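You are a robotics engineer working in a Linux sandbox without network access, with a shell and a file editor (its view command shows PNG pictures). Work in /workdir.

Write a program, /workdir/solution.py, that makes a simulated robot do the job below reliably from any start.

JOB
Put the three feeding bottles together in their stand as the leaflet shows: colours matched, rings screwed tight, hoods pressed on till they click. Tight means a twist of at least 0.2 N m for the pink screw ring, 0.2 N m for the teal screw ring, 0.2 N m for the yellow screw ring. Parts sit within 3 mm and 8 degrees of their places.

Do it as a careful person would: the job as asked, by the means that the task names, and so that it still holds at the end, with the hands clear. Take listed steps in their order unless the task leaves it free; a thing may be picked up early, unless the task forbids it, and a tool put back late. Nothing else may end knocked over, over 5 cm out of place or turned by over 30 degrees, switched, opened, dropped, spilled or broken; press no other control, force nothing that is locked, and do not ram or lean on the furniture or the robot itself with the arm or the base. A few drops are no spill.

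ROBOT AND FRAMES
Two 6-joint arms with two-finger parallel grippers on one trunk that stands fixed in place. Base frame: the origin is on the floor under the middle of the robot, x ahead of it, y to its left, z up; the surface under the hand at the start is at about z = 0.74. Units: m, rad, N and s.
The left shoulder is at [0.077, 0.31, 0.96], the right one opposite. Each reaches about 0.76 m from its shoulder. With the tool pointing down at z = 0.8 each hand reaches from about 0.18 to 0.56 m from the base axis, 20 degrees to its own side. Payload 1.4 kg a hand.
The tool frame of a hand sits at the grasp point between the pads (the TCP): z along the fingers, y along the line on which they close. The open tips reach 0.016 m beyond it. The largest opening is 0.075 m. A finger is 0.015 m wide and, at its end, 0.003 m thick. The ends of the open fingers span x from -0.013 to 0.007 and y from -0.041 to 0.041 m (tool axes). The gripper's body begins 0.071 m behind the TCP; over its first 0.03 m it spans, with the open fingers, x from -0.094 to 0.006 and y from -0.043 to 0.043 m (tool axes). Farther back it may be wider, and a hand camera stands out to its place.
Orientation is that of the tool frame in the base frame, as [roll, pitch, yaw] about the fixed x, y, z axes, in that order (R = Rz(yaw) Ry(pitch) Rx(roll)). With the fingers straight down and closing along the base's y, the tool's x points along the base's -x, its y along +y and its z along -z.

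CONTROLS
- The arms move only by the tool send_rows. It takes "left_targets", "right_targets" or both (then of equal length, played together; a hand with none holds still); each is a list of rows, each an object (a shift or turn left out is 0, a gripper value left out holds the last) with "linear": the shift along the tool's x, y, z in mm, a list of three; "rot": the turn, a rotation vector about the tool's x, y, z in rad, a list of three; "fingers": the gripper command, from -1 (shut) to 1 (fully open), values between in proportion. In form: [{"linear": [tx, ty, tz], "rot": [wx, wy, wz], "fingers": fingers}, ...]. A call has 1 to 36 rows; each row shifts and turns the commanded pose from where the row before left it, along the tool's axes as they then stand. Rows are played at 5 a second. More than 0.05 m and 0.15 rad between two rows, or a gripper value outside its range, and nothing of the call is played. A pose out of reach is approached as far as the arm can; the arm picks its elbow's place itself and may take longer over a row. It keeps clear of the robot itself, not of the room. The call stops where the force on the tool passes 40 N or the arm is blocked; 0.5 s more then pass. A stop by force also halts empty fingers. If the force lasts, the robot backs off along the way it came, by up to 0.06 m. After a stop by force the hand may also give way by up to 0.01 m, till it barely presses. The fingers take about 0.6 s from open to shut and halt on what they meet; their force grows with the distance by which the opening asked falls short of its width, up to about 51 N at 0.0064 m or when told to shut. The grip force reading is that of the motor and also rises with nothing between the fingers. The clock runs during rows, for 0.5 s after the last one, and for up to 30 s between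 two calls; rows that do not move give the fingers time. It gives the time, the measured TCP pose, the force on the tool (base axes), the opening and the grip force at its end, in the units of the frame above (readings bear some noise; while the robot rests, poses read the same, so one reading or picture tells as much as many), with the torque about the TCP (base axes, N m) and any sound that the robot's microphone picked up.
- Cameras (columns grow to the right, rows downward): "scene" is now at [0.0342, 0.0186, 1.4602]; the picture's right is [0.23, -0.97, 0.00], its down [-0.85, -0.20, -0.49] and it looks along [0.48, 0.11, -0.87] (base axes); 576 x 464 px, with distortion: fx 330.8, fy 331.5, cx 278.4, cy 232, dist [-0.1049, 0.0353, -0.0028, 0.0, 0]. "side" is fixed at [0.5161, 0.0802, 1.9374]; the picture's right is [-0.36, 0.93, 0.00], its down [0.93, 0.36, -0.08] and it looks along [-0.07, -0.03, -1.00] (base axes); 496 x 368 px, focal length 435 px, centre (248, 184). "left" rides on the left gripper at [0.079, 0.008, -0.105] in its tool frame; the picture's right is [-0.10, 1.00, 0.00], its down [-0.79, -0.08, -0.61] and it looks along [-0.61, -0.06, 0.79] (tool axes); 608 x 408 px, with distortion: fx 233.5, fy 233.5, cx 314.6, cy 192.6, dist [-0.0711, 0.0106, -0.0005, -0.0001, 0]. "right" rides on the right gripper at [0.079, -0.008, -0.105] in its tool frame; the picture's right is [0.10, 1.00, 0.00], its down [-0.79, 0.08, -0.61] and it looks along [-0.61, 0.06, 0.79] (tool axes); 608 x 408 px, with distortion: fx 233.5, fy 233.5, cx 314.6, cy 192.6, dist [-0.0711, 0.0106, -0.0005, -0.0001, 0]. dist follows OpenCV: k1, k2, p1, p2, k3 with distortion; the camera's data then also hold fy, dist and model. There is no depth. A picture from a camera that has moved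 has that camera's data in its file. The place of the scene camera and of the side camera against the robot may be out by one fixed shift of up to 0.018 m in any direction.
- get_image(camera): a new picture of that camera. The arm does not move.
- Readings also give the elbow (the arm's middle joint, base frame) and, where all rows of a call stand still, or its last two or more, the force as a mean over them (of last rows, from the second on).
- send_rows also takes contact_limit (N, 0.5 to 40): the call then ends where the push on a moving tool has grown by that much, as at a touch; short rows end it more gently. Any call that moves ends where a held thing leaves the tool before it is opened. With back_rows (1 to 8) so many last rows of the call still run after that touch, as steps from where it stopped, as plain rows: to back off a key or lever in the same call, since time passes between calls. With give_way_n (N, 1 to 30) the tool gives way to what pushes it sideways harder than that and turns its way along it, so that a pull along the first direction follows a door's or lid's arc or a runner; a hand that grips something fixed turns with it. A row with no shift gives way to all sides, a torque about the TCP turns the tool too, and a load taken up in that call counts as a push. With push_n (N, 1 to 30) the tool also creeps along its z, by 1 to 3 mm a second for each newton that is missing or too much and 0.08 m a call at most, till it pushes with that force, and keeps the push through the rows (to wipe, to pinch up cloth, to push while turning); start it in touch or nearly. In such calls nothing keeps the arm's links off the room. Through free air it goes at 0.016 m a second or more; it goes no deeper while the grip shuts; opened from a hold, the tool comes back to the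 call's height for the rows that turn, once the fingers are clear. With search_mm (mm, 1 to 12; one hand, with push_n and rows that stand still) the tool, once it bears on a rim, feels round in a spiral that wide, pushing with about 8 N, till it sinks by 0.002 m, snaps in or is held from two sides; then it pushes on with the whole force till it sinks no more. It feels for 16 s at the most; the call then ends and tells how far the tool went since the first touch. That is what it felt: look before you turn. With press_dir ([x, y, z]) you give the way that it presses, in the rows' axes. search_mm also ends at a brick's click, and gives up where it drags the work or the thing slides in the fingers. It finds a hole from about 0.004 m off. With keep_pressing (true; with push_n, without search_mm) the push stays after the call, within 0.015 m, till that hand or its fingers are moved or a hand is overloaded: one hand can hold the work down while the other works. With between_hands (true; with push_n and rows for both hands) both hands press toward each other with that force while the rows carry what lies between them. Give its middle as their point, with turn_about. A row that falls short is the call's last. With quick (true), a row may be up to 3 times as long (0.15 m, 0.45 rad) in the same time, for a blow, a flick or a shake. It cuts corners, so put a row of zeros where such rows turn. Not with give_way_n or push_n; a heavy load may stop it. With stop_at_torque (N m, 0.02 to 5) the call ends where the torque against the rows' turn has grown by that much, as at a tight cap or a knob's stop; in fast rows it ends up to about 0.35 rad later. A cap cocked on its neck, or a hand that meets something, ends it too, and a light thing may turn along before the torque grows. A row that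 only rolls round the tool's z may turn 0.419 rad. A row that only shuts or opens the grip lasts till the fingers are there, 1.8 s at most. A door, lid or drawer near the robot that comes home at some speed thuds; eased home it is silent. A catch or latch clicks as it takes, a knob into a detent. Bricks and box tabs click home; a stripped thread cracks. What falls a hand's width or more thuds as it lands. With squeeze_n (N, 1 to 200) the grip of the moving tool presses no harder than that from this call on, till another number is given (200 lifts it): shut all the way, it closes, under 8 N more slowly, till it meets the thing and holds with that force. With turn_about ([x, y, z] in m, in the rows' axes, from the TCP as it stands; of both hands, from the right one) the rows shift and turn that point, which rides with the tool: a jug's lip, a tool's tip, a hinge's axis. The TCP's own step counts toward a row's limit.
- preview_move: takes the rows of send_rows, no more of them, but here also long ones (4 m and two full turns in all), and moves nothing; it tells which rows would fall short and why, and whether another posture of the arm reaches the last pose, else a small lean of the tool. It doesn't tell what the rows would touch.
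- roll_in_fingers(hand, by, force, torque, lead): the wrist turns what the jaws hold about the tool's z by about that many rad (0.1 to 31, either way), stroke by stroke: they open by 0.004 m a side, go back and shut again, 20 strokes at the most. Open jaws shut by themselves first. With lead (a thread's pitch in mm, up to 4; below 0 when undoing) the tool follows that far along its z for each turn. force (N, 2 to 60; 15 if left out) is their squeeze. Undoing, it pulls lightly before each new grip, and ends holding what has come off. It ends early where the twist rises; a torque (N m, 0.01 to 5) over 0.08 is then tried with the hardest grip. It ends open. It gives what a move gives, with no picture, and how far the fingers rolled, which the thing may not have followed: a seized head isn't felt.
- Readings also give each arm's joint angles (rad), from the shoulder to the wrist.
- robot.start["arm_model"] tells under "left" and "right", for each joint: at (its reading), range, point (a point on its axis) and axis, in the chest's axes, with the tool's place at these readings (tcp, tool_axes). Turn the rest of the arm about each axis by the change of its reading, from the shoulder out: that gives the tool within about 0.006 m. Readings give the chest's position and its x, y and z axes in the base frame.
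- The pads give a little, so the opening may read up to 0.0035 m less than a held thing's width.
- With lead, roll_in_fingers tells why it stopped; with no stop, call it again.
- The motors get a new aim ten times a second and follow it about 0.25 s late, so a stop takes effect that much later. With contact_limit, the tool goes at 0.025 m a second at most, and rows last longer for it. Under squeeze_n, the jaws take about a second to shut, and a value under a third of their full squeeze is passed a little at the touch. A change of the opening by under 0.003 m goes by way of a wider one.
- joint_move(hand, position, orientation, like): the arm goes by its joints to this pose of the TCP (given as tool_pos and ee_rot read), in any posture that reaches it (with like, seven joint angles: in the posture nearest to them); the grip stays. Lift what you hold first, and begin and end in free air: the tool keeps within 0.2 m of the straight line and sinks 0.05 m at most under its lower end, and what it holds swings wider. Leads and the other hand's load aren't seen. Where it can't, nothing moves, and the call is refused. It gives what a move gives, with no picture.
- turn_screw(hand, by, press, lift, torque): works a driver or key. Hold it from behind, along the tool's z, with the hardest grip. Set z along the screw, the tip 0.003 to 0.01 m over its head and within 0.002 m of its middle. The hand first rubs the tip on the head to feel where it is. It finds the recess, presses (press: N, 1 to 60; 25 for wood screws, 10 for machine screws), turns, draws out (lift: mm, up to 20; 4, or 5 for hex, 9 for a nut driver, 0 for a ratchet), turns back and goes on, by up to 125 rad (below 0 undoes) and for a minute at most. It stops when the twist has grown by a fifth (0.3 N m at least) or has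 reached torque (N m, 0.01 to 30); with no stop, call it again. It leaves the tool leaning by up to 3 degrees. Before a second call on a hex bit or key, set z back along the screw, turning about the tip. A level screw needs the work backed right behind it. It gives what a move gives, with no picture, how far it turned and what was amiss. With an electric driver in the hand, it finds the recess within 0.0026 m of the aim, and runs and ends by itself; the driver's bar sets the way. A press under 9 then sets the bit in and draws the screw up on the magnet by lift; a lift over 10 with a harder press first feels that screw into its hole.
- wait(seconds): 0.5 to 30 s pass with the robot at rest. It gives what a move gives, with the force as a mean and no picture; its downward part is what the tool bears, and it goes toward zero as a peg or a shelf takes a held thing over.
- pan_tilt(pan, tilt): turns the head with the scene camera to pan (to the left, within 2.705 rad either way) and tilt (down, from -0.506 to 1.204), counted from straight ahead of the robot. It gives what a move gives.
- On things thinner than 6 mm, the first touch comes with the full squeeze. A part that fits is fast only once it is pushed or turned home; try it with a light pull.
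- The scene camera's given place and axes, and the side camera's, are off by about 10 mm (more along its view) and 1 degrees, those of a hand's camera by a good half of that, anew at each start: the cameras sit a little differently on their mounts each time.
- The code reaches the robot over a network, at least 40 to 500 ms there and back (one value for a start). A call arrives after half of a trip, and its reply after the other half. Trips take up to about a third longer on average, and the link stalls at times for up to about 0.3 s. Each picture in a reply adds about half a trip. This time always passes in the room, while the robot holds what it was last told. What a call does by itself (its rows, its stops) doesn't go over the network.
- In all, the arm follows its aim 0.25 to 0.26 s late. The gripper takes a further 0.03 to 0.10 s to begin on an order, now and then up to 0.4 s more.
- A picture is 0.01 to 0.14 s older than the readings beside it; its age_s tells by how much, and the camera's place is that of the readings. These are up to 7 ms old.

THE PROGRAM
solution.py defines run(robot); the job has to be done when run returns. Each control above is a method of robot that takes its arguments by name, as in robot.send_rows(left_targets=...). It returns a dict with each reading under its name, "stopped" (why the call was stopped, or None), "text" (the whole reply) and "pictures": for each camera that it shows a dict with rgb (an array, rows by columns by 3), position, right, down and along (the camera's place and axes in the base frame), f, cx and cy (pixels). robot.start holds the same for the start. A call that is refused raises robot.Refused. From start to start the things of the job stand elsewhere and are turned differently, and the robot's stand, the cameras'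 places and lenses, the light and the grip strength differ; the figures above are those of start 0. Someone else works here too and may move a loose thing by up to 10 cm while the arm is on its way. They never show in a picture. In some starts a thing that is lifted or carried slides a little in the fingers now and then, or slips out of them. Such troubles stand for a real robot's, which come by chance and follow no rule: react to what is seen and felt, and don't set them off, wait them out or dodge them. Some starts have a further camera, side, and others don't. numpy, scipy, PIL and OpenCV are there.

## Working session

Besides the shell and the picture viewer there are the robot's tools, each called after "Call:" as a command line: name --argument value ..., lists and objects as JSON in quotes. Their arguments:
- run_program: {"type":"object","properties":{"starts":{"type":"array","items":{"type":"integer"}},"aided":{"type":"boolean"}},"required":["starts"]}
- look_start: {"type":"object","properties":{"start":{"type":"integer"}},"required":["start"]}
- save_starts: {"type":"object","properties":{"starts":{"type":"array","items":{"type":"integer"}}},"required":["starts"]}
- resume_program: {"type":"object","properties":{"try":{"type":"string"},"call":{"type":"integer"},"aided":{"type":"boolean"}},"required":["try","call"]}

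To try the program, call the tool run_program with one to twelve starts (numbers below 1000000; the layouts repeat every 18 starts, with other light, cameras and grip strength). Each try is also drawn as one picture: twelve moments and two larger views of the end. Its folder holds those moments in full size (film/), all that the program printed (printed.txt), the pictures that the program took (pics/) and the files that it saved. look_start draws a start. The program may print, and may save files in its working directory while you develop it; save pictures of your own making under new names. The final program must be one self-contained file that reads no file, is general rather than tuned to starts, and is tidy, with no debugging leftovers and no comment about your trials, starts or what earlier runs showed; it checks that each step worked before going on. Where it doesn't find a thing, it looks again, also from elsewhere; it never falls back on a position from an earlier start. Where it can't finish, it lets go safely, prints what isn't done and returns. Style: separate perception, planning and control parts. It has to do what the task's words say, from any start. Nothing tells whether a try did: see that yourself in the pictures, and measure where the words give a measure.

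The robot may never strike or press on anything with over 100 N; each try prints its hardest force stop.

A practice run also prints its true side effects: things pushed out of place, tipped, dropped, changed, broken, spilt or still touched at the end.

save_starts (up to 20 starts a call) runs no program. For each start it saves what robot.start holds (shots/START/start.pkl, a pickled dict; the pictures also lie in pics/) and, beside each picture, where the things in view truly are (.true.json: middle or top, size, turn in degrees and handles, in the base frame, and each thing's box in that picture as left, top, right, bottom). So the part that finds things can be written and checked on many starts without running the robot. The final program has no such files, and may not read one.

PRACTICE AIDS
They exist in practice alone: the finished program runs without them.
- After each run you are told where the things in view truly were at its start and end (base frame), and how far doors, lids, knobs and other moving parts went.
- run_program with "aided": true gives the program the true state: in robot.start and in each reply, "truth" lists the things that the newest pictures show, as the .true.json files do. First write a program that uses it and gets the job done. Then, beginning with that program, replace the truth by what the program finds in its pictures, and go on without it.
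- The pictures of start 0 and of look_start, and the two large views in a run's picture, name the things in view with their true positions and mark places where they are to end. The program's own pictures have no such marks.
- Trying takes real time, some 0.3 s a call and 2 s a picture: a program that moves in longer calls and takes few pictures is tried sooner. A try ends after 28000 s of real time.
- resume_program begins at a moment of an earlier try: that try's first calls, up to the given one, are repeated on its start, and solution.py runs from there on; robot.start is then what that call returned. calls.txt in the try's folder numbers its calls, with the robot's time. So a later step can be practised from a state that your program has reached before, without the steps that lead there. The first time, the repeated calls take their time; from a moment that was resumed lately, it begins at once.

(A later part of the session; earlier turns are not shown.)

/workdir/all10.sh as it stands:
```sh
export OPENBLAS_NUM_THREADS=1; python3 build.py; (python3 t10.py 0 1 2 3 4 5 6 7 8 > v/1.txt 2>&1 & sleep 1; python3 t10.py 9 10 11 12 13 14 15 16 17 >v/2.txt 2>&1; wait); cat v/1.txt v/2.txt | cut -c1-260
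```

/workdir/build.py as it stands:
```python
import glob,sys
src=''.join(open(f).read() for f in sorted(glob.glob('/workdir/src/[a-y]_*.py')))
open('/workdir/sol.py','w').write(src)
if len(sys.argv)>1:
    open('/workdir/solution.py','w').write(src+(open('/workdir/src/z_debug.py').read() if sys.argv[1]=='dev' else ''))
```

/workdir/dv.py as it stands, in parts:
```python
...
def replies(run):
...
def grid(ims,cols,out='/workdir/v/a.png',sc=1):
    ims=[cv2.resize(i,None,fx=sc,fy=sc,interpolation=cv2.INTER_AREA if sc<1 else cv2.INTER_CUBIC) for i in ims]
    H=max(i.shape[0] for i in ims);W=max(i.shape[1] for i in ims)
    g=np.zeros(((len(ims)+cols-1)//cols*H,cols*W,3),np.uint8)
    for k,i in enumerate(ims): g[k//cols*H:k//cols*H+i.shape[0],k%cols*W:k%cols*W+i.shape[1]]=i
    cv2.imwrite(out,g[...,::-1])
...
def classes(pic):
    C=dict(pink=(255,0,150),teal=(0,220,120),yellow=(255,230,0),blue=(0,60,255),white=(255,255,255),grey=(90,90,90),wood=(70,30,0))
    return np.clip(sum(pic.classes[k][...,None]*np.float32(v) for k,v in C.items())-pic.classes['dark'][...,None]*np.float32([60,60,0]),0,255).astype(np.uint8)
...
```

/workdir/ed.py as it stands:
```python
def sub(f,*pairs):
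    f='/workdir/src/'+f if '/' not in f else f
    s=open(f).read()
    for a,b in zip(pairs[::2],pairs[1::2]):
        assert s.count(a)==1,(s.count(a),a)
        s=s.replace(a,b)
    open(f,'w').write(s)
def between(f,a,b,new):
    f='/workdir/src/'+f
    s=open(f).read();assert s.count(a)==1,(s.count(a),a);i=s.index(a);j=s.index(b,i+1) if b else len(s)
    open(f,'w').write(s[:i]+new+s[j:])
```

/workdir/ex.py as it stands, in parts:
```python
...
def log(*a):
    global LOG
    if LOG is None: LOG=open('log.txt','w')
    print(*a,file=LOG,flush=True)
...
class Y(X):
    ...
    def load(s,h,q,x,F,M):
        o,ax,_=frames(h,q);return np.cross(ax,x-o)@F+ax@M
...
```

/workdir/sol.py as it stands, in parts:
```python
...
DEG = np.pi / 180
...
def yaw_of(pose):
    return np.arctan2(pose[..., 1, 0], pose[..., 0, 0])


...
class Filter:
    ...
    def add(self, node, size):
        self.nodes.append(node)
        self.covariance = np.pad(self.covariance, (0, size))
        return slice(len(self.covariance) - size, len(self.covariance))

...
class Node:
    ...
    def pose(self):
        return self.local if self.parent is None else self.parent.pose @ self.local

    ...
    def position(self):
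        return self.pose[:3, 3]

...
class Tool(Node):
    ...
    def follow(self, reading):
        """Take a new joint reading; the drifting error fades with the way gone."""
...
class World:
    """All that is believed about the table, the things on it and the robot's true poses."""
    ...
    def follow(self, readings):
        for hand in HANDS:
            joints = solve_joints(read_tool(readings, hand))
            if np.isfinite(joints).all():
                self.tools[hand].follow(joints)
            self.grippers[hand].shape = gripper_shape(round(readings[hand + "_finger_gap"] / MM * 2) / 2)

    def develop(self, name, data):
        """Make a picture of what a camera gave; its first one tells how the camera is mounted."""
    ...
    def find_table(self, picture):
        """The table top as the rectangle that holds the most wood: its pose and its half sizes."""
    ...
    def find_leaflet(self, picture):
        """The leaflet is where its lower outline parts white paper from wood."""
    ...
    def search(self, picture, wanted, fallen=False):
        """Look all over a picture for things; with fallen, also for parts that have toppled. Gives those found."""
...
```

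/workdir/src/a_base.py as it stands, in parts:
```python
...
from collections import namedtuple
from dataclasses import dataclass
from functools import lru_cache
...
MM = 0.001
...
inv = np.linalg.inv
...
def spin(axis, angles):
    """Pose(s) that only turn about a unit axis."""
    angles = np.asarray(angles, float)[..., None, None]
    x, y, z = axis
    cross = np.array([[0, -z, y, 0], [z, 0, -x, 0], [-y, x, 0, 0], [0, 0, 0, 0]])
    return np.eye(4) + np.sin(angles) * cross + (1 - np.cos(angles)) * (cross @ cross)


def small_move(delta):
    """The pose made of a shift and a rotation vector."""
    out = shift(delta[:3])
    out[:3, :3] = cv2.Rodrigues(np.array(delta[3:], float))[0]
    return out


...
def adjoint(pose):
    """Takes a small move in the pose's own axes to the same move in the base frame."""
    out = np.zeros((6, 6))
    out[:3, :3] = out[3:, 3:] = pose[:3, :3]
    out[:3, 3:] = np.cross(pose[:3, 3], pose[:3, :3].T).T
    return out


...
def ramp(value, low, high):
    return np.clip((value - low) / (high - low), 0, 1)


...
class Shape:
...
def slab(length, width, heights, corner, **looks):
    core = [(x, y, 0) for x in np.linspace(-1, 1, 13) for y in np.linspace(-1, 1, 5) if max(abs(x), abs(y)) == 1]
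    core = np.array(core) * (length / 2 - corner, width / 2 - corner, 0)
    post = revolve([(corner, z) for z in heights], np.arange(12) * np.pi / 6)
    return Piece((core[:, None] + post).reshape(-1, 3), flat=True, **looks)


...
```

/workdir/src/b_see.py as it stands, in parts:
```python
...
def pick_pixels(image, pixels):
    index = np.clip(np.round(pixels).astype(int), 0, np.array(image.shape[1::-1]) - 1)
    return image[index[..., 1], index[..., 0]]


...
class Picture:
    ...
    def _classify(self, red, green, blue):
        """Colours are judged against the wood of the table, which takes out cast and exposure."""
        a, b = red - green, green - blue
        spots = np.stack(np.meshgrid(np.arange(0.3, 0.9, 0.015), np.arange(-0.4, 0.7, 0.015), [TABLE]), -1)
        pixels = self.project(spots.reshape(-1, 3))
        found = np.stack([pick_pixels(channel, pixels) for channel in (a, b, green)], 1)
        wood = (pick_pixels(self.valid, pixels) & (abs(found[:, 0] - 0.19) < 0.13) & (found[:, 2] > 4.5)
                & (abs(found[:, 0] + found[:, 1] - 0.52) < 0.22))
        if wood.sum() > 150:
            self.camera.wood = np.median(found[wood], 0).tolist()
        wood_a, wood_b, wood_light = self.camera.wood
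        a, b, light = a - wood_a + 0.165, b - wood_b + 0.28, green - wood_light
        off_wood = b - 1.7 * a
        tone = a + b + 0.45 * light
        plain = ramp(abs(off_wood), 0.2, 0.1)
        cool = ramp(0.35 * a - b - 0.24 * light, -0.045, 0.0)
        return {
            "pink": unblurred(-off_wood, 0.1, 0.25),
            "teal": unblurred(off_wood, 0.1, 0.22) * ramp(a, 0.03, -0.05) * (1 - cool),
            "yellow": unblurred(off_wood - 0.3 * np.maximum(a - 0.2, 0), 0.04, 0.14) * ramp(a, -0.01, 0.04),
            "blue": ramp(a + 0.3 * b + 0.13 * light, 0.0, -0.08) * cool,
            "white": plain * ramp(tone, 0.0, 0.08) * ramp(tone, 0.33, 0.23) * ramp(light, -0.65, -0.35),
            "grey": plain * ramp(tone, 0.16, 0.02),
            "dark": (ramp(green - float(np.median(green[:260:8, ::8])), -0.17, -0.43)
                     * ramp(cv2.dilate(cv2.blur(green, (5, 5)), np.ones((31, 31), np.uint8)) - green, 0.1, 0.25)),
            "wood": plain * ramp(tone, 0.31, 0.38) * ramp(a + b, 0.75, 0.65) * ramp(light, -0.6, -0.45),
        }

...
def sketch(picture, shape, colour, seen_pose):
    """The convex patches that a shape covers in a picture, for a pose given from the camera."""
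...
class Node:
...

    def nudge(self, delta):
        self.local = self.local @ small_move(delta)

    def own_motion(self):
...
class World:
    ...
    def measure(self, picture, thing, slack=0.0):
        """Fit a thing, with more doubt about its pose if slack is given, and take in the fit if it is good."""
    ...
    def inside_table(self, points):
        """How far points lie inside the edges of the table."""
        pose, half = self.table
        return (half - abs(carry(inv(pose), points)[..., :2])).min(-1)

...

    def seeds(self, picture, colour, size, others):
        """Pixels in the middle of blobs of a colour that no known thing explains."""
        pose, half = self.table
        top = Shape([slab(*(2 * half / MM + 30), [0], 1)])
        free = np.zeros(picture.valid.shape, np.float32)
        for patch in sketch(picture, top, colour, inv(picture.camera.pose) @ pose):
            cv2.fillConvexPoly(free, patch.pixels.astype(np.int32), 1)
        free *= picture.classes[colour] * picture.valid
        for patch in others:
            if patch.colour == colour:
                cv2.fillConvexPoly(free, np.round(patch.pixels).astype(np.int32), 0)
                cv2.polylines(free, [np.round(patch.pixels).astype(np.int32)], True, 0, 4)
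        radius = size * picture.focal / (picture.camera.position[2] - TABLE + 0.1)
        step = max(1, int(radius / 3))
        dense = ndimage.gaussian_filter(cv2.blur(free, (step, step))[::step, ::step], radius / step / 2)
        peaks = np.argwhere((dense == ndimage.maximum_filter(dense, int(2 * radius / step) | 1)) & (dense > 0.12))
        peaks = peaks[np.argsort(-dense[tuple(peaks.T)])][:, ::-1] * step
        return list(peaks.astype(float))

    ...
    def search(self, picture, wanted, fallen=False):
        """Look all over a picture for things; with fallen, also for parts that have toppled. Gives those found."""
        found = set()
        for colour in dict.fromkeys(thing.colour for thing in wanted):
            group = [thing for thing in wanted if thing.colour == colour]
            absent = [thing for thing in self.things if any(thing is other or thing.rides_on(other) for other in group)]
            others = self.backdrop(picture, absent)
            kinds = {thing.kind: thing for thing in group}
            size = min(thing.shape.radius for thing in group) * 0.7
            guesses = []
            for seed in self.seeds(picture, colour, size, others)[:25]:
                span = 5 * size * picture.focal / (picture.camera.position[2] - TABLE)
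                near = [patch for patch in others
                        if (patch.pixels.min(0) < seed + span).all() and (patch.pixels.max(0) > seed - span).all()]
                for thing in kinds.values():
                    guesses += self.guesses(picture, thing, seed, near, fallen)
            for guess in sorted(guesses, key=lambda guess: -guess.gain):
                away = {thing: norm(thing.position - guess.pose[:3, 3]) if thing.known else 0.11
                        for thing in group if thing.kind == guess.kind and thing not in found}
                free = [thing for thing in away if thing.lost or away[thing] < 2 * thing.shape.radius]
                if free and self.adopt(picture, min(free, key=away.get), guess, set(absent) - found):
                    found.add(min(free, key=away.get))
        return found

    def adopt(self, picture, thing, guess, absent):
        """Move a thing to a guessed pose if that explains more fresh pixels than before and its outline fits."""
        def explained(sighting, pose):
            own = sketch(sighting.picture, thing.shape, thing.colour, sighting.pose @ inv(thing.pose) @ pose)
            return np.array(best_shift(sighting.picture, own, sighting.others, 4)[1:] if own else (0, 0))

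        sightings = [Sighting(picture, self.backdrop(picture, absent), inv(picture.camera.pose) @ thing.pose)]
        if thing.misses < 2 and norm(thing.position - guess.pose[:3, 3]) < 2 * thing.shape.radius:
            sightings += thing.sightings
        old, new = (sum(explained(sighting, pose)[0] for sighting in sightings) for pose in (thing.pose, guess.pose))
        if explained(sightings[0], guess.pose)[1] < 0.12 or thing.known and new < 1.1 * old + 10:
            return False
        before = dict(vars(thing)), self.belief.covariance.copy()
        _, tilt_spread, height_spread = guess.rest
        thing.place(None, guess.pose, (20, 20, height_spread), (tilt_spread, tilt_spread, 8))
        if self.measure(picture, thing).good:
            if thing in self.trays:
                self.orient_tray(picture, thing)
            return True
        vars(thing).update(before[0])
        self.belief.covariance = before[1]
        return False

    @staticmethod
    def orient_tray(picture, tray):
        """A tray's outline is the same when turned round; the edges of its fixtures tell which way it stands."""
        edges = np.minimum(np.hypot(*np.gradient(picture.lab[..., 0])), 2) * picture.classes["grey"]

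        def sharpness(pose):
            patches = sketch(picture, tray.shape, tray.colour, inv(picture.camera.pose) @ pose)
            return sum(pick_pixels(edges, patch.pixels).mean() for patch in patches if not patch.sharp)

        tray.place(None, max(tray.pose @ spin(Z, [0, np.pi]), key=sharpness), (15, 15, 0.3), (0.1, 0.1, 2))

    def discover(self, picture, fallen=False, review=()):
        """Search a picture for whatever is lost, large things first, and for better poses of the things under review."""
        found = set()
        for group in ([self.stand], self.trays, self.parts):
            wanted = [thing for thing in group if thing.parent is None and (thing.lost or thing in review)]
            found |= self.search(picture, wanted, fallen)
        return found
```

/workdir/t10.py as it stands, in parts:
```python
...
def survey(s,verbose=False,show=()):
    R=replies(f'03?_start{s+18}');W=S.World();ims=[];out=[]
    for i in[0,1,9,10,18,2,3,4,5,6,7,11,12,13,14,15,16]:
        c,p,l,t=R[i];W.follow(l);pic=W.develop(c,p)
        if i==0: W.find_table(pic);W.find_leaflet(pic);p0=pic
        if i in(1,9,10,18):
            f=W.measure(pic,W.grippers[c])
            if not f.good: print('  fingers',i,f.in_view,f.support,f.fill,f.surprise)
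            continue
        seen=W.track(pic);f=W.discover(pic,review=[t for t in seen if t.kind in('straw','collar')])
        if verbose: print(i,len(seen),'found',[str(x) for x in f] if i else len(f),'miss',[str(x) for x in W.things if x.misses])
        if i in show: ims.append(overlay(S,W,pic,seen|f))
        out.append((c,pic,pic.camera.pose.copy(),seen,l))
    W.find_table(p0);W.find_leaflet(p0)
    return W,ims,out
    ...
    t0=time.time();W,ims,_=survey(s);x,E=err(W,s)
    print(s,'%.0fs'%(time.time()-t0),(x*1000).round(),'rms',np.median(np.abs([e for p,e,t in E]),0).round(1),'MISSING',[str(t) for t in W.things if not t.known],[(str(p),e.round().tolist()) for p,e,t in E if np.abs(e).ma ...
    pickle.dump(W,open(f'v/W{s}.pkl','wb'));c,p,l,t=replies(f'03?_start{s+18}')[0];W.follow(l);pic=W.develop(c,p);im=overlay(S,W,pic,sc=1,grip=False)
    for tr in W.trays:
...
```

View /workdir/v/a.png

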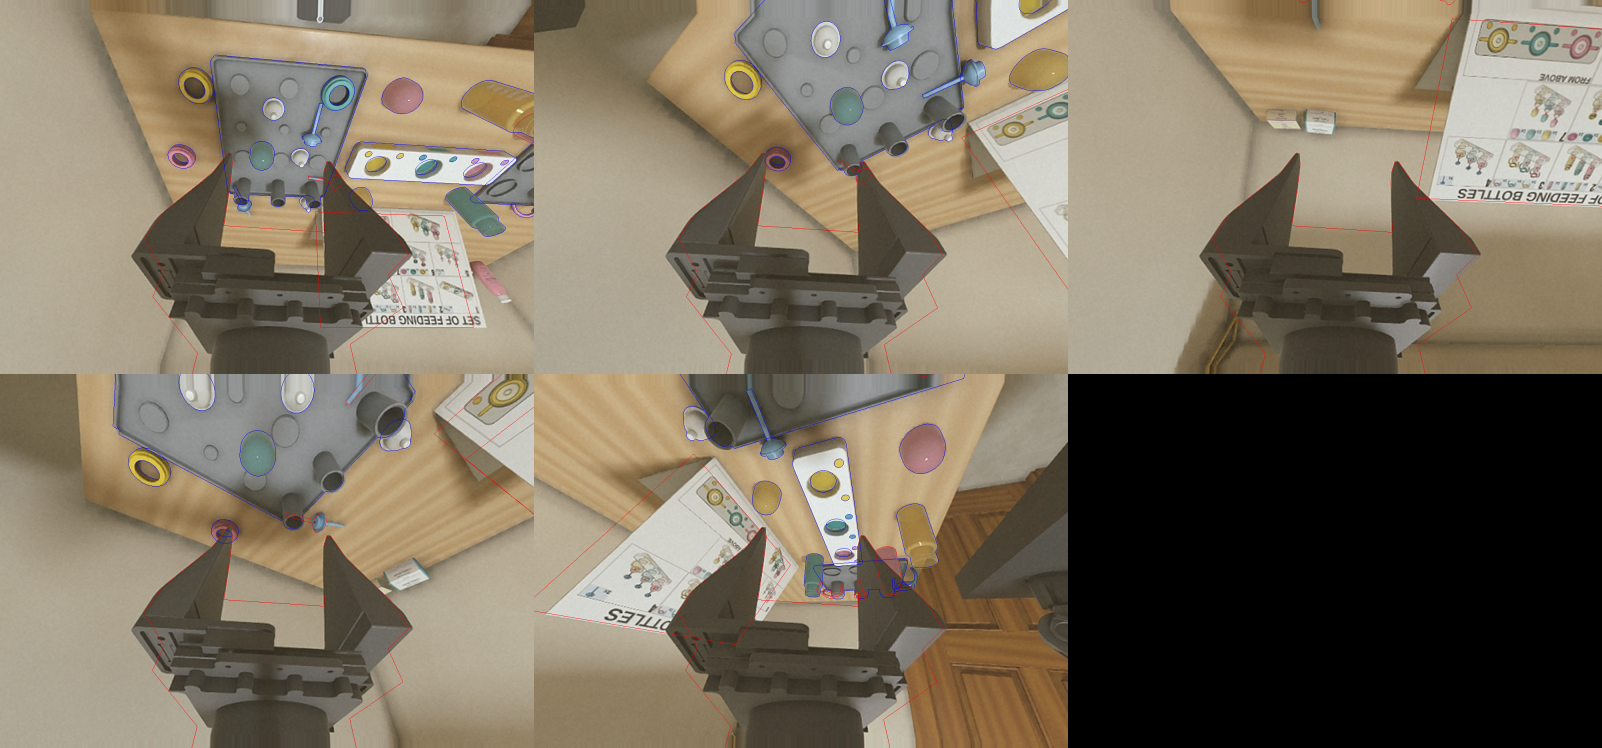

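```bash
cd /workdir && cat > t18.py <<'EOF'
from t10 import *
from sol import *
og=World.guesses
def guesses(self,pic,th,seed,oth,fallen):
    G=list(og(self,pic,th,seed,oth,fallen))
    if 'tray' in th.kind: print(' ',th.kind[0],*[(int(g.pose[1,3]*100),round(yaw_of(g.pose)/DEG),round(g.gain)) for g in G],end='')
    return G
World.guesses=guesses;ims=[]
for s in range(18):
    R=replies(f'03?_start{s+18}');W=World();c,p,l,t=R[0];W.follow(l);pic=W.develop(c,p);W.find_table(pic);W.find_leaflet(pic);W.search(pic,[W.stand]);W.search(pic,W.trays);print('|',s,[(t.known,int(t.position[1]*100),round(yaw_of(t.pose)/DEG)) for t in W.trays])
    if s in(10,11,0): ims+=[pic.rgb[150:400,20:600],classes(pic)[150:400,20:600]]
grid(ims,2,sc=.8)
EOF
export OPENBLAS_NUM_THREADS=1; python3 t18.py
```

```text
  t (-13, 0, 8313)  p (-14, 0, 6177)  t  p (51, -3, 1260)| 0 [(True, -12, 0), (True, 51, -2)]
  t (-17, 0, 7215)  p (-16, 0, 6442)  t  p (51, -3, 1863)| 1 [(True, -17, 1), (True, 51, -1)]
  t (-17, 3, 7531)  p (-18, 3, 6076)  t (49, -6, 2158)  p (51, 0, 3503)| 2 [(True, -17, 1), (True, 51, 1)]
  t (-12, 0, 5987)  p (-13, 0, 5109)  t  p (56, -3, 2841)| 3 [(True, -12, -1), (True, 56, -2)]
  t (-18, -3, 9346)  p (-19, 0, 8198)  t  p (49, 0, 2627)| 4 [(True, -18, -1), (True, 49, -1)]
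  t (-10, 0, 7056)  p (-9, 0, 6261)  t  p (61, 3, 1717)| 5 [(True, -10, 0), (True, 61, 6)]
  t (-22, 0, 9993)  p (-21, 0, 8352)  t (44, -3, 3222)  p (46, -3, 5107)| 6 [(True, -22, -1), (True, 46, -2)]
  t (-22, 0, 8958)  p (-21, 0, 7549)  t (48, -9, 3039)  p (48, 0, 4823)| 7 [(True, -22, 0), (True, 48, 0)]
  t (-22, 0, 7451)  p (-21, -3, 6291)  t  p (45, -3, 1574)| 8 [(True, -22, -1), (True, 45, -1)]
  t (-22, 0, 4778)  p (-21, 0, 3917)  t (44, 0, 2345)  p (46, 0, 3334)| 9 [(True, -22, 0), (True, 46, 0)]
  t  p (-10, 0, 4213)  t (56, -9, 1618)  p (56, 0, 2859)| 10 [(True, 59, 178), (True, -10, -1)]
  t  p  t (48, -9, 2433)  p (50, -3, 3510)| 11 [(False, 0, 0), (True, 50, -1)]
  t (-18, 0, 8712)  p (-17, -3, 7026)  t (49, -9, 2034)  p (50, -3, 3706)| 12 [(True, -18, 0), (True, 50, -1)]
  t (-20, 0, 5490)  p (-19, 0, 5091)  t (45, -9, 1430)  p (47, -3, 2472)| 13 [(True, -20, 0), (True, 47, 0)]
  t (-24, 0, 13499)  p (-22, 0, 10979)  t  p (44, 0, 3532)| 14 [(True, -23, 0), (True, 44, 1)]
  t (-17, 0, 9182)  p (-18, 0, 7498)  t  p (51, 0, 2648)| 15 [(True, -17, 0), (True, 51, 0)]
  t (-25, 0, 6806)  p (-24, 0, 5478)  t (41, 45, 2033)  p (43, 0, 3765)| 16 [(True, -25, 1), (True, 43, 0)]
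  t (47, -3, 3593)  p (49, 3, 4848)  t (-20, 0, 5455)  p (-21, 0, 4900)| 17 [(True, -21, -180), (True, 49, 3)]
```

View /workdir/v/a.png

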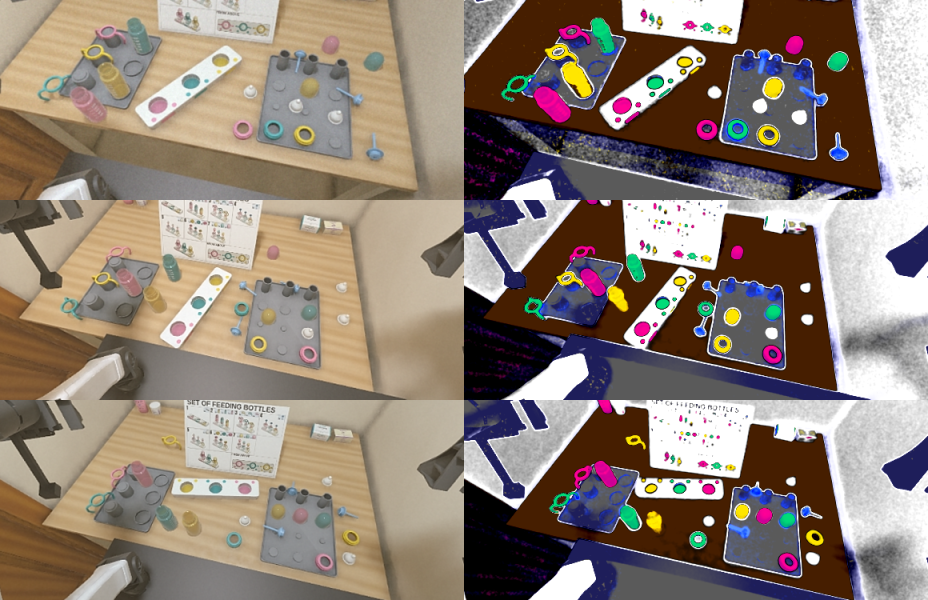

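```bash
cd /workdir && python3 - <<'EOF'
from ed import *
sub('b_see.py','0.0, -0.08) * cool,','0.0, -0.08) * ramp(off_wood, 0.02, 0.08) * cool,','new < 1.1 * old + 10','new < 1.05 * old + 10')
between('b_see.py','        pose, half = self.table\n        top = Shape','        for patch in others:','''        free = picture.classes[colour] * picture.valid
''')
sub('b_see.py','''    def seeds(self''','''    def over_table(self, picture):
        """The picture with every colour class blanked where it shows neither the table nor what is on it."""
        pose, half = self.table
        top = Shape([slab(*(2 * half / MM + 10), [0, 40], 1)])
        mask = np.zeros(picture.valid.shape, np.float32)
        for patch in sketch(picture, top, None, inv(picture.camera.pose) @ pose):
            cv2.fillConvexPoly(mask, patch.pixels.astype(np.int32), 1)
        blanked = copy(picture)
        blanked.classes = {colour: member * mask for colour, member in picture.classes.items()}
        return blanked

    def seeds(self''','''        found = set()
        for group in ([self.stand]''','''        found, picture = set(), self.over_table(picture)
        for group in ([self.stand]''','''        if self.measure(picture, thing).good:
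            if thing in self.trays:
                self.orient_tray(picture, thing)
            return True''','''        if self.measure(picture, thing).good:
            return True''','''            found |= self.search(picture, wanted, fallen)
''','''            found |= self.search(picture, wanted, fallen)
            if group is self.trays:
                for tray in self.trays:
                    self.orient_tray(tray)
''')
between('b_see.py','    @staticmethod\n    def orient_tray','    def discover','''    @staticmethod
    def orient_tray(tray):
        """A tray's outline is the same when turned round; the edges of its fixtures tell which way it stands."""
        half_turn, votes = spin(Z, np.pi), 0
        for picture, _, pose in tray.sightings:
            edges = np.minimum(np.hypot(*np.gradient(picture.lab[..., 0])), 2) * picture.classes["grey"]
            for sign, tried in ((1, pose), (-1, pose @ half_turn)):
                votes += sign * sum(pick_pixels(edges, patch.pixels).mean()
                                    for patch in sketch(picture, tray.shape, tray.colour, tried) if not patch.sharp)
        if votes < 0:
            tray.change_axes(half_turn)
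            tray.sightings = [sighting._replace(pose=sighting.pose @ half_turn) for sighting in tray.sightings]

''')
sub('b_see.py','''    def nudge(self, delta):
        self.local = self.local @ small_move(delta)
''','''    def change_axes(self, change):
        """Move the pose by a known change in its own axes."""
        carried, covariance = adjoint(inv(change)), self.belief.covariance
        covariance[self.slot] = carried @ covariance[self.slot]
        covariance[:, self.slot] = covariance[:, self.slot] @ carried.T
        self.local = self.local @ change

    def nudge(self, delta):
        self.local = self.local @ small_move(delta)
''')
sub('a_base.py','from dataclasses','from copy import copy\nfrom dataclasses')
sub('/workdir/t10.py',"'MISSING',","[int(S.yaw_of(t.pose)/S.DEG) for t in W.trays],'MISSING',","    pickle.dump(W,","    for t in W.things+list(W.grippers.values()): t.sightings=[]\n    pickle.dump(W,")
EOF
bash all10.sh
```

```text
  fingers 10 0.9411764705882353 0.46938775510204084 0.8072209 1.5732632031292435
0 21s [ 1. -0. -2.] rms [0.3 1.2 0.4] [0, -1] MISSING [] []
1 22s [-6.  1. -5.] rms [0.3 0.5 0.2] [0, -1] MISSING [] []
2 24s [ 4.  0. 10.] rms [0.2 0.5 0.3] [0, 0] MISSING [] []
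3 22s [-8.  1. -6.] rms [0.4 0.5 0.3] [0, 0] MISSING [] [('yellow bottle', [1.0, 3.0, -1.0])]
4 21s [ 6. -2. -5.] rms [0.2 0.7 0.4] [0, 0] MISSING [] []
5 27s [-7. 13. -8.] rms [0.2 0.3 0.3] [0, 5] MISSING [] [('teal collar', [1.0, 3.0, -2.0])]
6 23s [ 1.  3. -4.] rms [0.4 1.  0.3] [0, -1] MISSING [] []
7 24s [-7.  4. -3.] rms [0.2 0.5 0.3] [0, 0] MISSING [] []
8 22s [ 6.  1. -6.] rms [0.3 0.7 0.4] [0, 0] MISSING [] []
9 20s [ 2. -1.  4.] rms [0.4 0.8 0.5] [0, 0] MISSING [] []
  fingers 10 0.9485294117647058 0.4845360824742268 0.78320426 1.9385501580041569
10 20s [ 3.  2. -4.] rms [0.3 1.  0.4] [0, 0] MISSING [] []
11 22s [ -1.  -0. -10.] rms [0.3 0.5 0.3] [0, 0] MISSING [] []
12 26s [ -2.   1. -18.] rms [0.2 0.4 0.3] [-1, 0] MISSING [] []
13 24s [4. 3. 3.] rms [0.4 0.6 0.4] [0, 0] MISSING [] []
  fingers 10 0.9485294117647058 0.42718446601941745 0.55863047 13.497558388567374
14 25s [-5. -5. -1.] rms [0.4 0.6 0.3] [0, 0] MISSING [] []
15 24s [ 1. -1.  4.] rms [0.2 0.4 0.4] [0, 0] MISSING [] []
16 23s [-1.  7.  9.] rms [0.7 0.9 0.4] [0, 0] MISSING ['blue straw'] [('blue straw', [40.0, 34.0, 1.0])]
17 22s [-2.  5.  4.] rms [0.2 0.8 0.4] [0, 3] MISSING [] []
```

```bash
cd /workdir && python3 - <<'EOF'
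import pickle,glob
K={}
for f in sorted(glob.glob('runs/0[0-3]*/log.pkl'))[:34]:
    for n,a,o in pickle.load(open(f,'rb')):
        for k,v in o.items():
            if k not in('pictures','truth','text','arm_model') and not k.startswith(('left_','right_')): K.setdefault(k,set()).add(str(v)[:230])
for k,v in K.items(): print(k,':',list(v)[:3 if 'stop' in k or 'heard' in k else 1])
EOF
cat m9.py | head -60
```

```text
stopped : ['stopped in row 7 (right hand): the arm was blocked; the commanded pose is now the measured one', 'stopped in row 3 (right hand): the arm was blocked; the commanded pose is now the measured one', 'stopped in row 4 (left hand): the torque grew by the amount asked; the commanded pose is now the measured one']
clock : ['75.5']
chest position : ['[0.0001, 0.0001, 0.9599]']
chest axes : ['[[1.0, 0.0, 0.0], [0.0, 1.0, 0.0], [0.0, 0.0, 1.0]]']
head pan, tilt : ['[0.201, 0.998]']
left joints allow a turn about the tool's z of : ['[2.443, -1.571]']
taken : ['']
right joints allow a turn about the tool's z of : ['[3.491, -0.698]']
left hand would fall short : ['row 1 (row 1: joint 4 at its end (1 is at the shoulder); short by 0.441 m and 0.0 rad; no clear posture reaches the last pose from here)']
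the right forearm leant on something, up to 38 N : ['']
hardest press of base, trunk or arm so far : ['37 N']
stops so far : ['4', '6', '2']
stopped (right hand) : ['the arm was blocked (forearm on something outside); the commanded pose is now the measured one']
the right forearm leant on something, up to 5 N : ['']
the right forearm leant on something, up to 6 N : ['']
qcmd : ['[ 0.25725671  0.3533675   0.07854853  0.87419804 -0.01437957  0.01995227]']
hand : ['left']
the right forearm leant on something, up to 4 N : ['']
left hand out of reach, approached as far as the arm can : ['row 1 (row 1: the arm would meet the other arm; short by 0.02 m and 0.0 rad)']
fingers rolled : ['3.997']
strokes : ['4']
stopped in row 7 (left hand) : ['the arm was blocked; the commanded pose is now the measured one']
stopped in row 3 (left hand) : ['the torque grew by the amount asked; the commanded pose is now the measured one']
stopped in row 4 (left hand) : ['the torque grew by the amount asked; the commanded pose is now the measured one']
right hand out of reach, approached as far as the arm can : ["row 2 (row 2: the arm would meet the robot's body; short by 0.004 m and 0.0 rad)"]
stopped in row 4 (right hand) : ['the arm was blocked; the commanded pose is now the measured one']
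heard : ['snap']
stopped in row 12 (right hand) : ['the arm was blocked; the commanded pose is now the measured one']
stopped in row 3 (right hand) : ['the arm was blocked; the commanded pose is now the measured one']
stopped in row 6 (right hand) : ['the arm was blocked; the commanded pose is now the measured one']
stopped in row 7 (right hand) : ['the arm was blocked; the commanded pose is now the measured one']
from ex import *
for r in sys.argv[1:]:
    d=glob.glob('runs/%s*'%r)[0];L=pickle.load(open(d+'/log.pkl','rb'));b,C=pickle.load(open(d+'/cmds.pkl','rb'))
    last=None
    for i,((n,k,o),c) in enumerate(zip(L,C)):
        for h in BASE:
            if h+'_targets' not in k or i<2: continue
            def err(o,c):
                p=np.array(o[h+'_tool_pos']);R=Rot.from_euler('xyz',o[h+'_ee_rot']).as_matrix()
                return np.round(c[0]-p,3),round(np.linalg.norm(c[0]-p),3),round(Rot.from_matrix(R.T@c[1]).magnitude(),3),np.round(ik(h,*c,-1)-ik(h,p,R,-1),3)
            if o['stopped'] and 'block' in o['text']:
                p,R=C[i-1][h]
                for j,r_ in enumerate(k[h+'_targets'][:8]):
                    p,R=(p+R@np.array(r_.get('linear',[0,0,0]))/1000,R@rv(r_.get('rot',[0,0,0])));print('   row',j+1,*err(last,(p,R)))
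                print(o['stopped'],o['clock']-last['clock'])
            elif err(o,c[h])[1]>.075 and (r!='020' or i+b<252): print(r,i+b,*err(o,c[h]),o[h+'_force'])
        if 'clock' in o and n!='get_image': last=o
```

```bash
cd /workdir && ls runs | tail -30 | tr '\n' ' '; ls runs/030*; cat runs/030*/solution.py 2>/dev/null | head -60; tail -30 runs/030*/log.txt | cut -c1-200
```

```text
019_start14 020_start14 021_start14 022_start14 023_start14 024_start14 025_start14 026_start14 027_start14 028_start14 029_start14 030_start14 031_start18 031_start19 031_start20 031_start21 031_start22 031_start23 031_start24 031_start25 031_start26 032_start27 032_start28 032_start29 032_start30 032_start31 032_start32 032_start33 032_start34 032_start35 calls.txt
cmds.pkl
film
film.png
log.pkl
log.txt
pics
printed.txt
solution.py
import sys; sys.path.insert(0,'/workdir')
from ex import *
def run(robot):
    ring=robot.start['clock']>100
    s=Y(robot,14,('013',177) if ring else('006',17));h='left'
    name,top,half,R,dep=('teal s',np.array([.459,.1252,.870]),.01,tool(60,0),.012) if ring else('teal f',np.array([.4598,.125,.768]),.062,tool(-24,15),.012)
    try:
        s.rep=lambda h:0
        s.pic(h);T=s.tru(name);t,Rt=s.tp(h);a=Rt.T@(np.array(T[0]['centre'])-half*Z-t);t=top-R@a
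        for m in(1.5,3,4.5):
          for e in([1,0,0],[-1,0,0],[0,1,0],[0,-1,0]):
            p=t+np.array(e)*m/1000;s.mv(h,p+.03*Z,R);s.mv(h,p+(.018 if ring else .005)*Z,R,1)
            c=lambda:np.round((np.array([t for t in s.last['truth'] if name in t['name']][0]['centre'])-top-half*Z)*1000);c0=c()
            s.path(h,[(p+z*Z,R) for z in np.arange(.016 if ring else .003,-dep,-.002)])
            log(np.array(e)*m,c0,c(),s.last[h+'_force'])
        s.st()
    finally: s.save()
   T teal feeding bottle [0.463, 0.125, 0.842] -124.0 0 
      [[1.0, -0.4, -0.1], [-0.9, 1.8, -1.8]]
[1.5 0.  0. ] [-1.  1.  3.] [  0.   0. -12.] [1.5, -0.9, 1.3]
      [[1.2, -0.9, 1.6], [1.1, -0.8, 1.5]]
[-1.5  0.   0. ] [-1. -1.  6.] [ -2.   0. -11.] [1.1, -0.2, 0.8]
      [[0.5, -1.4, 1.5], [-0.8, 0.0, -2.3]]
[0.  1.5 0. ] [-2. -1.  3.] [ -1.   0. -11.] [-1.5, 0.9, -0.1]
      [[0.8, -1.0, 2.6], [-0.2, -0.6, 0.2]]
[ 0.  -1.5  0. ] [-1. -3.  5.] [-1. -1. -9.] [0.2, 0.3, 0.6]
      [[1.3, -1.5, 0.7], [0.1, -0.8, 1.2]]
[3 0 0] [ 2. -3.  6.] [  0.  -1. -11.] [0.5, -0.3, 1.1]
      [[0.4, -0.8, 0.8], [-0.9, 1.4, -1.0]]
[-3  0  0] [-5.  0.  4.] [ -2.   0. -11.] [0.6, 0.9, 0.2]
      [[1.2, -1.6, 1.7], [-2.2, -0.5, -2.1]]
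[0 3 0] [-4.  1.  3.] [-1.  0. -9.] [-0.6, -1.1, 0.0]
      [[0.6, 0.5, 4.3], [-0.5, -0.2, 2.0]]
[ 0 -3  0] [-1. -3.  7.] [-2. -1. -9.] [0.7, -0.2, -0.6]
      [[-0.1, -2.0, 2.1], [-0.3, -1.2, -1.8]]
[4.5 0.  0. ] [ 3. -2.  3.] [ 0. -1. -4.] [-1.7, 0.9, 3.3]
      [[1.2, -1.1, 4.4], [0.0, 0.6, 1.7]]
[-4.5  0.   0. ] [-5.  0.  7.] [-3.  0. -8.] [1.6, 0.6, 0.7]
      [[1.2, -1.2, 3.6], [0.2, -0.3, -0.7]]
[0.  4.5 0. ] [-1.  2.  4.] [-1.  1. -6.] [-0.4, -0.2, 0.9]
      [[2.3, -1.3, 4.5], [1.0, -0.4, 0.6]]
[ 0.  -4.5  0. ] [ 0. -6.  6.] [ 0. -5. -0.] [1.0, -0.3, 7.6]
       ring [257 -50 750] y91 t0 | bottle [460 120 830] y-125 t0 | collar [325 181 767] y-43 t0 | stand [455 125 754] y-90 t0 |
```

```bash
cd /workdir && for r in 019 022 024 025 026 027; do echo "== $r"; grep -l "lean\|press" runs/$r*/solution.py >/dev/null && wc -l runs/$r*/solution.py; done; grep -l "lean" runs/0*/solution.py; f=$(grep -l "lean" runs/0*/solution.py | tail -1); cat $f; cut -c1-190 $(dirname $f)/log.txt | tail -32
```

```text
== 019
16 runs/019_start14/solution.py
== 022
21 runs/022_start14/solution.py
== 024
16 runs/024_start14/solution.py
== 025
16 runs/025_start14/solution.py
== 026
19 runs/026_start14/solution.py
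== 027
19 runs/027_start14/solution.pydirname: missing operand
Try 'dirname --help' for more information.
cut: /log.txt: No such file or directory
```

```bash
cd /workdir && for r in 022 025 027; do cat runs/$r*/solution.py | tail -n +3; cut -c1-170 runs/$r*/log.txt | tail -14; done
```

```text
def run(robot):
    s=Y(robot,14,('021',289));h='right'
    try:
        top=np.array([.459,.1243,.877])
        s.mv('left',top+[-.01,0,.06],tool(30,10));s.mv('left',top+[-.05,.11,.03],tool(-60,30));s.mv('left',top+[-.04,.10,-.01],tool(-68,45))
        c=np.array([.297,-.418,.740]);R=tool(0,38);g=.010*Z-.008*R[:,2]+.005*Z
        s.mv(h,[.33,-.33,.92],R);s.mv(h,c+g+.09*Z,R,1);s.pic(h);s.mv(h,c+g+.03*Z,R);s.mv(h,c+g,R,2);s.pic(h);s.grip(h,-1,squeeze_n=30);s.pic(h);s.tru('teal teat')
        s.mv(h,c+g+.05*Z,R);s.mv(h,[.4,-.25,.95],R);s.pic(h);T=s.tru('teal teat')
        t,Rt=s.tp(h);a=Rt.T@(np.array(T[0]['centre'])-.026*Z-t);log(a)
        R=tool(47,38);t=top-R@a
        s.mv(h,t+[-.06,-.06,.055],R)
        s.mv(h,t+.05*Z,R,1);s.pic(h);s.mv(h,t+.03*Z,R);s.mv(h,t+.008*Z,R,3);s.pic(h);s.pic('left');s.tru('teal teat')
        for i in range(1,6):
            s.mv(h,t+(.008-.003*i)*Z,R);s.tru('teal teat')
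        s.st();s.pic('left');N0=0;t=t-.005*Z
        for N in(5,10,15,20):
            s.press(h,[(t,R,n,0) for n in np.linspace(N0,N,4)],top);s.tru('teal teat');N0=N
        s.pic('left')
    finally: s.save()
295 r t480 [ 293.6 -419.1  852.6] e [ 4 12 -9  7 -7 -6] F [0.4, -0.9, -0.1] T [-0.04, -0.01, 0.01] gap 0.075 0.0
      [[1.1, -1.2, -0.4], [1.5, -1.1, 1.3]]
   ! {'right hand out of reach, approached as far as the arm can': "row 2 (row 2: the arm would meet the robot's body; short by 0.004 m and 0.0 rad)"}
297 r t482 [ 295.7 -421.3  832.9] e [   2 -197  -95  274    3    1] F [0.3, 0.6, 1.2] T [0.02, 0.05, -0.01] gap 0.075 0.1
   ! {'right hand out of reach, approached as far as the arm can': "row 1 (row 1: the arm would meet the robot's body; short by 0.01 m and 0.0 rad)"}
   ! {'right hand out of reach, approached as far as the arm can': "row 1 (row 1: the arm would meet the robot's body; short by 0.008 m and 0.0 rad)"}
300 r t485 [ 295.5 -420.3  832.5] e [  -5 -572 -184  742   14   -8] F [0.5, 0.2, 0.5] T [0.02, 0.0, -0.07] gap 0.075 0.1
      [[3.5, -3.2, 71.6], [3.6, -2.3, 71.3], [3.4, -2.3, 71.2]]
302 r t490 [ 295.7 -420.1  831.3] e [  -6 -569 -178  729   19  -12] F [0.6, 0.1, 0.6] T [-0.02, -0.01, 0.01] gap 0.0 12.6
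   T teal teat hood [0.297, -0.418, 0.766] 73.0 0 
304 r t491 [ 292.2 -417.3  839.1] e [  -8 -500 -190  684   22  -13] F [0.1, 0.3, -1.0] T [-0.01, -0.01, -0.02] gap 0.0 12.4
305 r t495 [ 387.9 -262.5  936.8] e [ -33 -136 -274  383   17  -48] F [-2.0, -0.8, -2.1] T [-0.05, -0.02, 0.01] gap 0.0 12.7
   T teal teat hood [0.297, -0.418, 0.766] 73.0 0 
[ 0.15376786 -0.13920658  0.16771213]
def run(robot):
    s=Y(robot,14,('023',314));h='right'
    try:
        top=np.array([.459,.1243,.877]);s.grip(h,-1,squeeze_n=200);s.pic('left');T=s.tru('teal teat')
        t,Rt=s.tp(h);a=Rt.T@(np.array(T[0]['centre'])-.026*Z-t);log(a)
        R=tool(47,38);t=top-R@a
        s.mv(h,t+.005*Z,R,3);s.tru('teal teat')
        for i in range(1,5):
            s.mv(h,t+(.005-.003*i)*Z,R);s.tru('teal teat')
        s.st();s.pic('left')
        for N in(4,8,12,16,20,25,30):
            s.call('send_rows',right_targets=[dict(linear=[0,0,0])]*12,push_n=N,press_dir=(R.T@-Z).tolist());s.rep(h);s.tru('teal teat');s.st()
        s.pic('left');s.pic(h)
    finally: s.save()
       ring [468 135 867] y84 t0 | bottle [469 135 808] y-110 t0 | collar [468 134 825] y-47 t0 | stand [464 134 754] y-90 t0 |
328 r t539 [478.8 146.9 886.8] e [   2    3   65 -235    5   -3] F [-2.8, -2.9, 11.7] T [-0.22, 0.3, 0.01] gap 0.0544 55.3
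   T teal teat hood [0.481, 0.148, 0.898] -160.0 0 
       ring [481 148 867] y84 t0 | bottle [481 148 808] y-110 t0 | collar [480 148 825] y-47 t0 | stand [477 147 754] y-90 t0 |
329 r t542 [493.5 162.  884.7] e [   1   34   81 -380    3    1] F [-5.5, -4.7, 15.0] T [-0.2, 0.36, 0.0] gap 0.0543 55.5
   T teal teat hood [0.497, 0.164, 0.898] -160.0 1 
       ring [497 164 868] y85 t1 | bottle [496 163 808] y-110 t1 | collar [496 163 825] y-46 t1 | stand [491 161 754] y-89 t0 |
   ! {'stopped in row 12 (right hand)': 'the arm was blocked; the commanded pose is now the measured one'}
330 r t546 [518.8 185.1 889.1] e [0 0 0 0 0 0] F [-0.8, -0.9, 2.2] T [-0.15, 0.07, -0.02] gap 0.0543 55.2
   T teal teat hood [0.522, 0.186, 0.898] -159.0 2 
       ring [522 185 868] y86 t2 | bottle [521 183 809] y-108 t2 | collar [520 184 826] y-45 t2 | stand [515 181 754] y-87 t0 |
331 r t549 [552.4 219.9 886.5] e [  -1  187 -241  -78   -2    0] F [-4.7, -4.7, 6.6] T [-0.11, 0.15, 0.01] gap 0.0541 54.2
   T teal teat hood [0.557, 0.221, 0.899] -157.0 8 
       ring [555 218 870] y89 t8 | bottle [550 211 811] y-106 t8 | collar [551 213 828] y-42 t8 | stand [542 205 754] y-84 t0 |
def run(robot):
    s=Y(robot,14,('022',293));h='right'
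    try:
        s.mv('left',[.40,.27,.95],tool(-68,45))
        x=np.array([.4592,.1245,.860]);tl=35
        def P(y,dz=0):
            R=tool(y,tl);return x-.012*R[:,2]+(.003+dz)*Z,R
        s.mv(h,[.42,-.1,.97],tool(40,30));s.mv(h,*P(47,.08));s.mv(h,*P(25,.02))
        s.mv(h,*P(25),3);s.grip(h,-1,squeeze_n=200);s.st();y=25
        for N,dy,T in((26,21,0),(26,21,0),(14,-21,0),(20,-10,0),(26,-21,0),(26,-21,.25)):
            log('==',N,dy,T)
            for n in np.linspace(0,N,10)[1:].reshape(3,3): o=s.press(h,[(*P(y),a,0) for a in n],x)
            if not o['stopped']: o=s.press(h,[(*P(y+dy*u/3),N,0) for u in(1,2,3)],x,**(dict(stop_at_torque=T) if T else {}));s.st()
            R=s.tp(h)[1];y=np.degrees(np.arctan2(-R[0,1],R[1,1]))
            for n in np.linspace(0 if o['stopped'] else N,0,7)[1:].reshape(2,3): s.press(h,[(*P(y),a,0) for a in n],x)
        s.grip(h,1);s.mv(h,*P(y,.06));s.st()
    finally: s.save()
       want [0. 0. 0. 0. 0. 0.] got [ 0.17  0.45 -0.   -0.25  0.18  0.05] rot [-0.1  0.3 -0. ]
== 26 -21 0.25
326 r t533 [447.9 124.1 864.6] e [  3 -56 -33 -79 -33  -1] F [-1.9, -2.2, 7.5] T [0.09, -0.3, 0.04] gap 0.0559 57.0
       want [0.   4.85 2.94 0.75 0.42 0.03] got [-0.01  4.18  2.1   0.21  0.44  0.09] rot [-0.4  1.1  0.3]
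327 r t534 [446.1 121.9 859.9] e [   2 -122  -57 -164  -73   -6] F [0.4, 2.6, 18.8] T [-0.15, -0.3, 0.0] gap 0.0559 56.7
       want [0.   9.71 5.87 1.5  0.84 0.06] got [-0.82 10.67  6.81  2.06  0.71 -0.01] rot [-0.8  1.8  0.5]
   ! {'stopped in row 3 (right hand)': 'the arm was blocked; the commanded pose is now the measured one'}
328 r t536 [450.  124.9 866.8] e [0 0 0 0 0 0] F [0.3, 1.1, 3.2] T [-0.06, 0.07, 0.0] gap 0.0559 56.7
       want [ 0.   14.56  8.81  2.25  1.25  0.1 ] got [-0.3   1.78  1.23  0.42  0.01 -0.02] rot [-0.2 -0.3  0.3]
329 r t538 [451.  123.2 868.1] e [  0  -1  19 -13   5   3] F [-1.5, -2.6, -0.3] T [0.01, -0.07, 0.03] gap 0.0559 56.5
       want [0. 0. 0. 0. 0. 0.] got [ 0.02 -0.2  -0.63 -0.62  0.07  0.11] rot [ 0.1  0.4 -0. ]
330 r t539 [451.1 123.2 868.1] e [  0  -1  18 -13   5   3] F [-1.7, -2.9, 0.2] T [0.03, -0.1, -0.02] gap 0.0559 56.7
       want [0. 0. 0. 0. 0. 0.] got [ 0.27 -0.06 -0.52 -0.56  0.16  0.07] rot [ 0.1  0.4 -0. ]
331 r t540 [448.  122.  864.7] e [-1  7  9  7 17  3] F [-2.5, -2.7, 0.2] T [0.0, -0.02, 0.02] gap 0.0748 0.1
```

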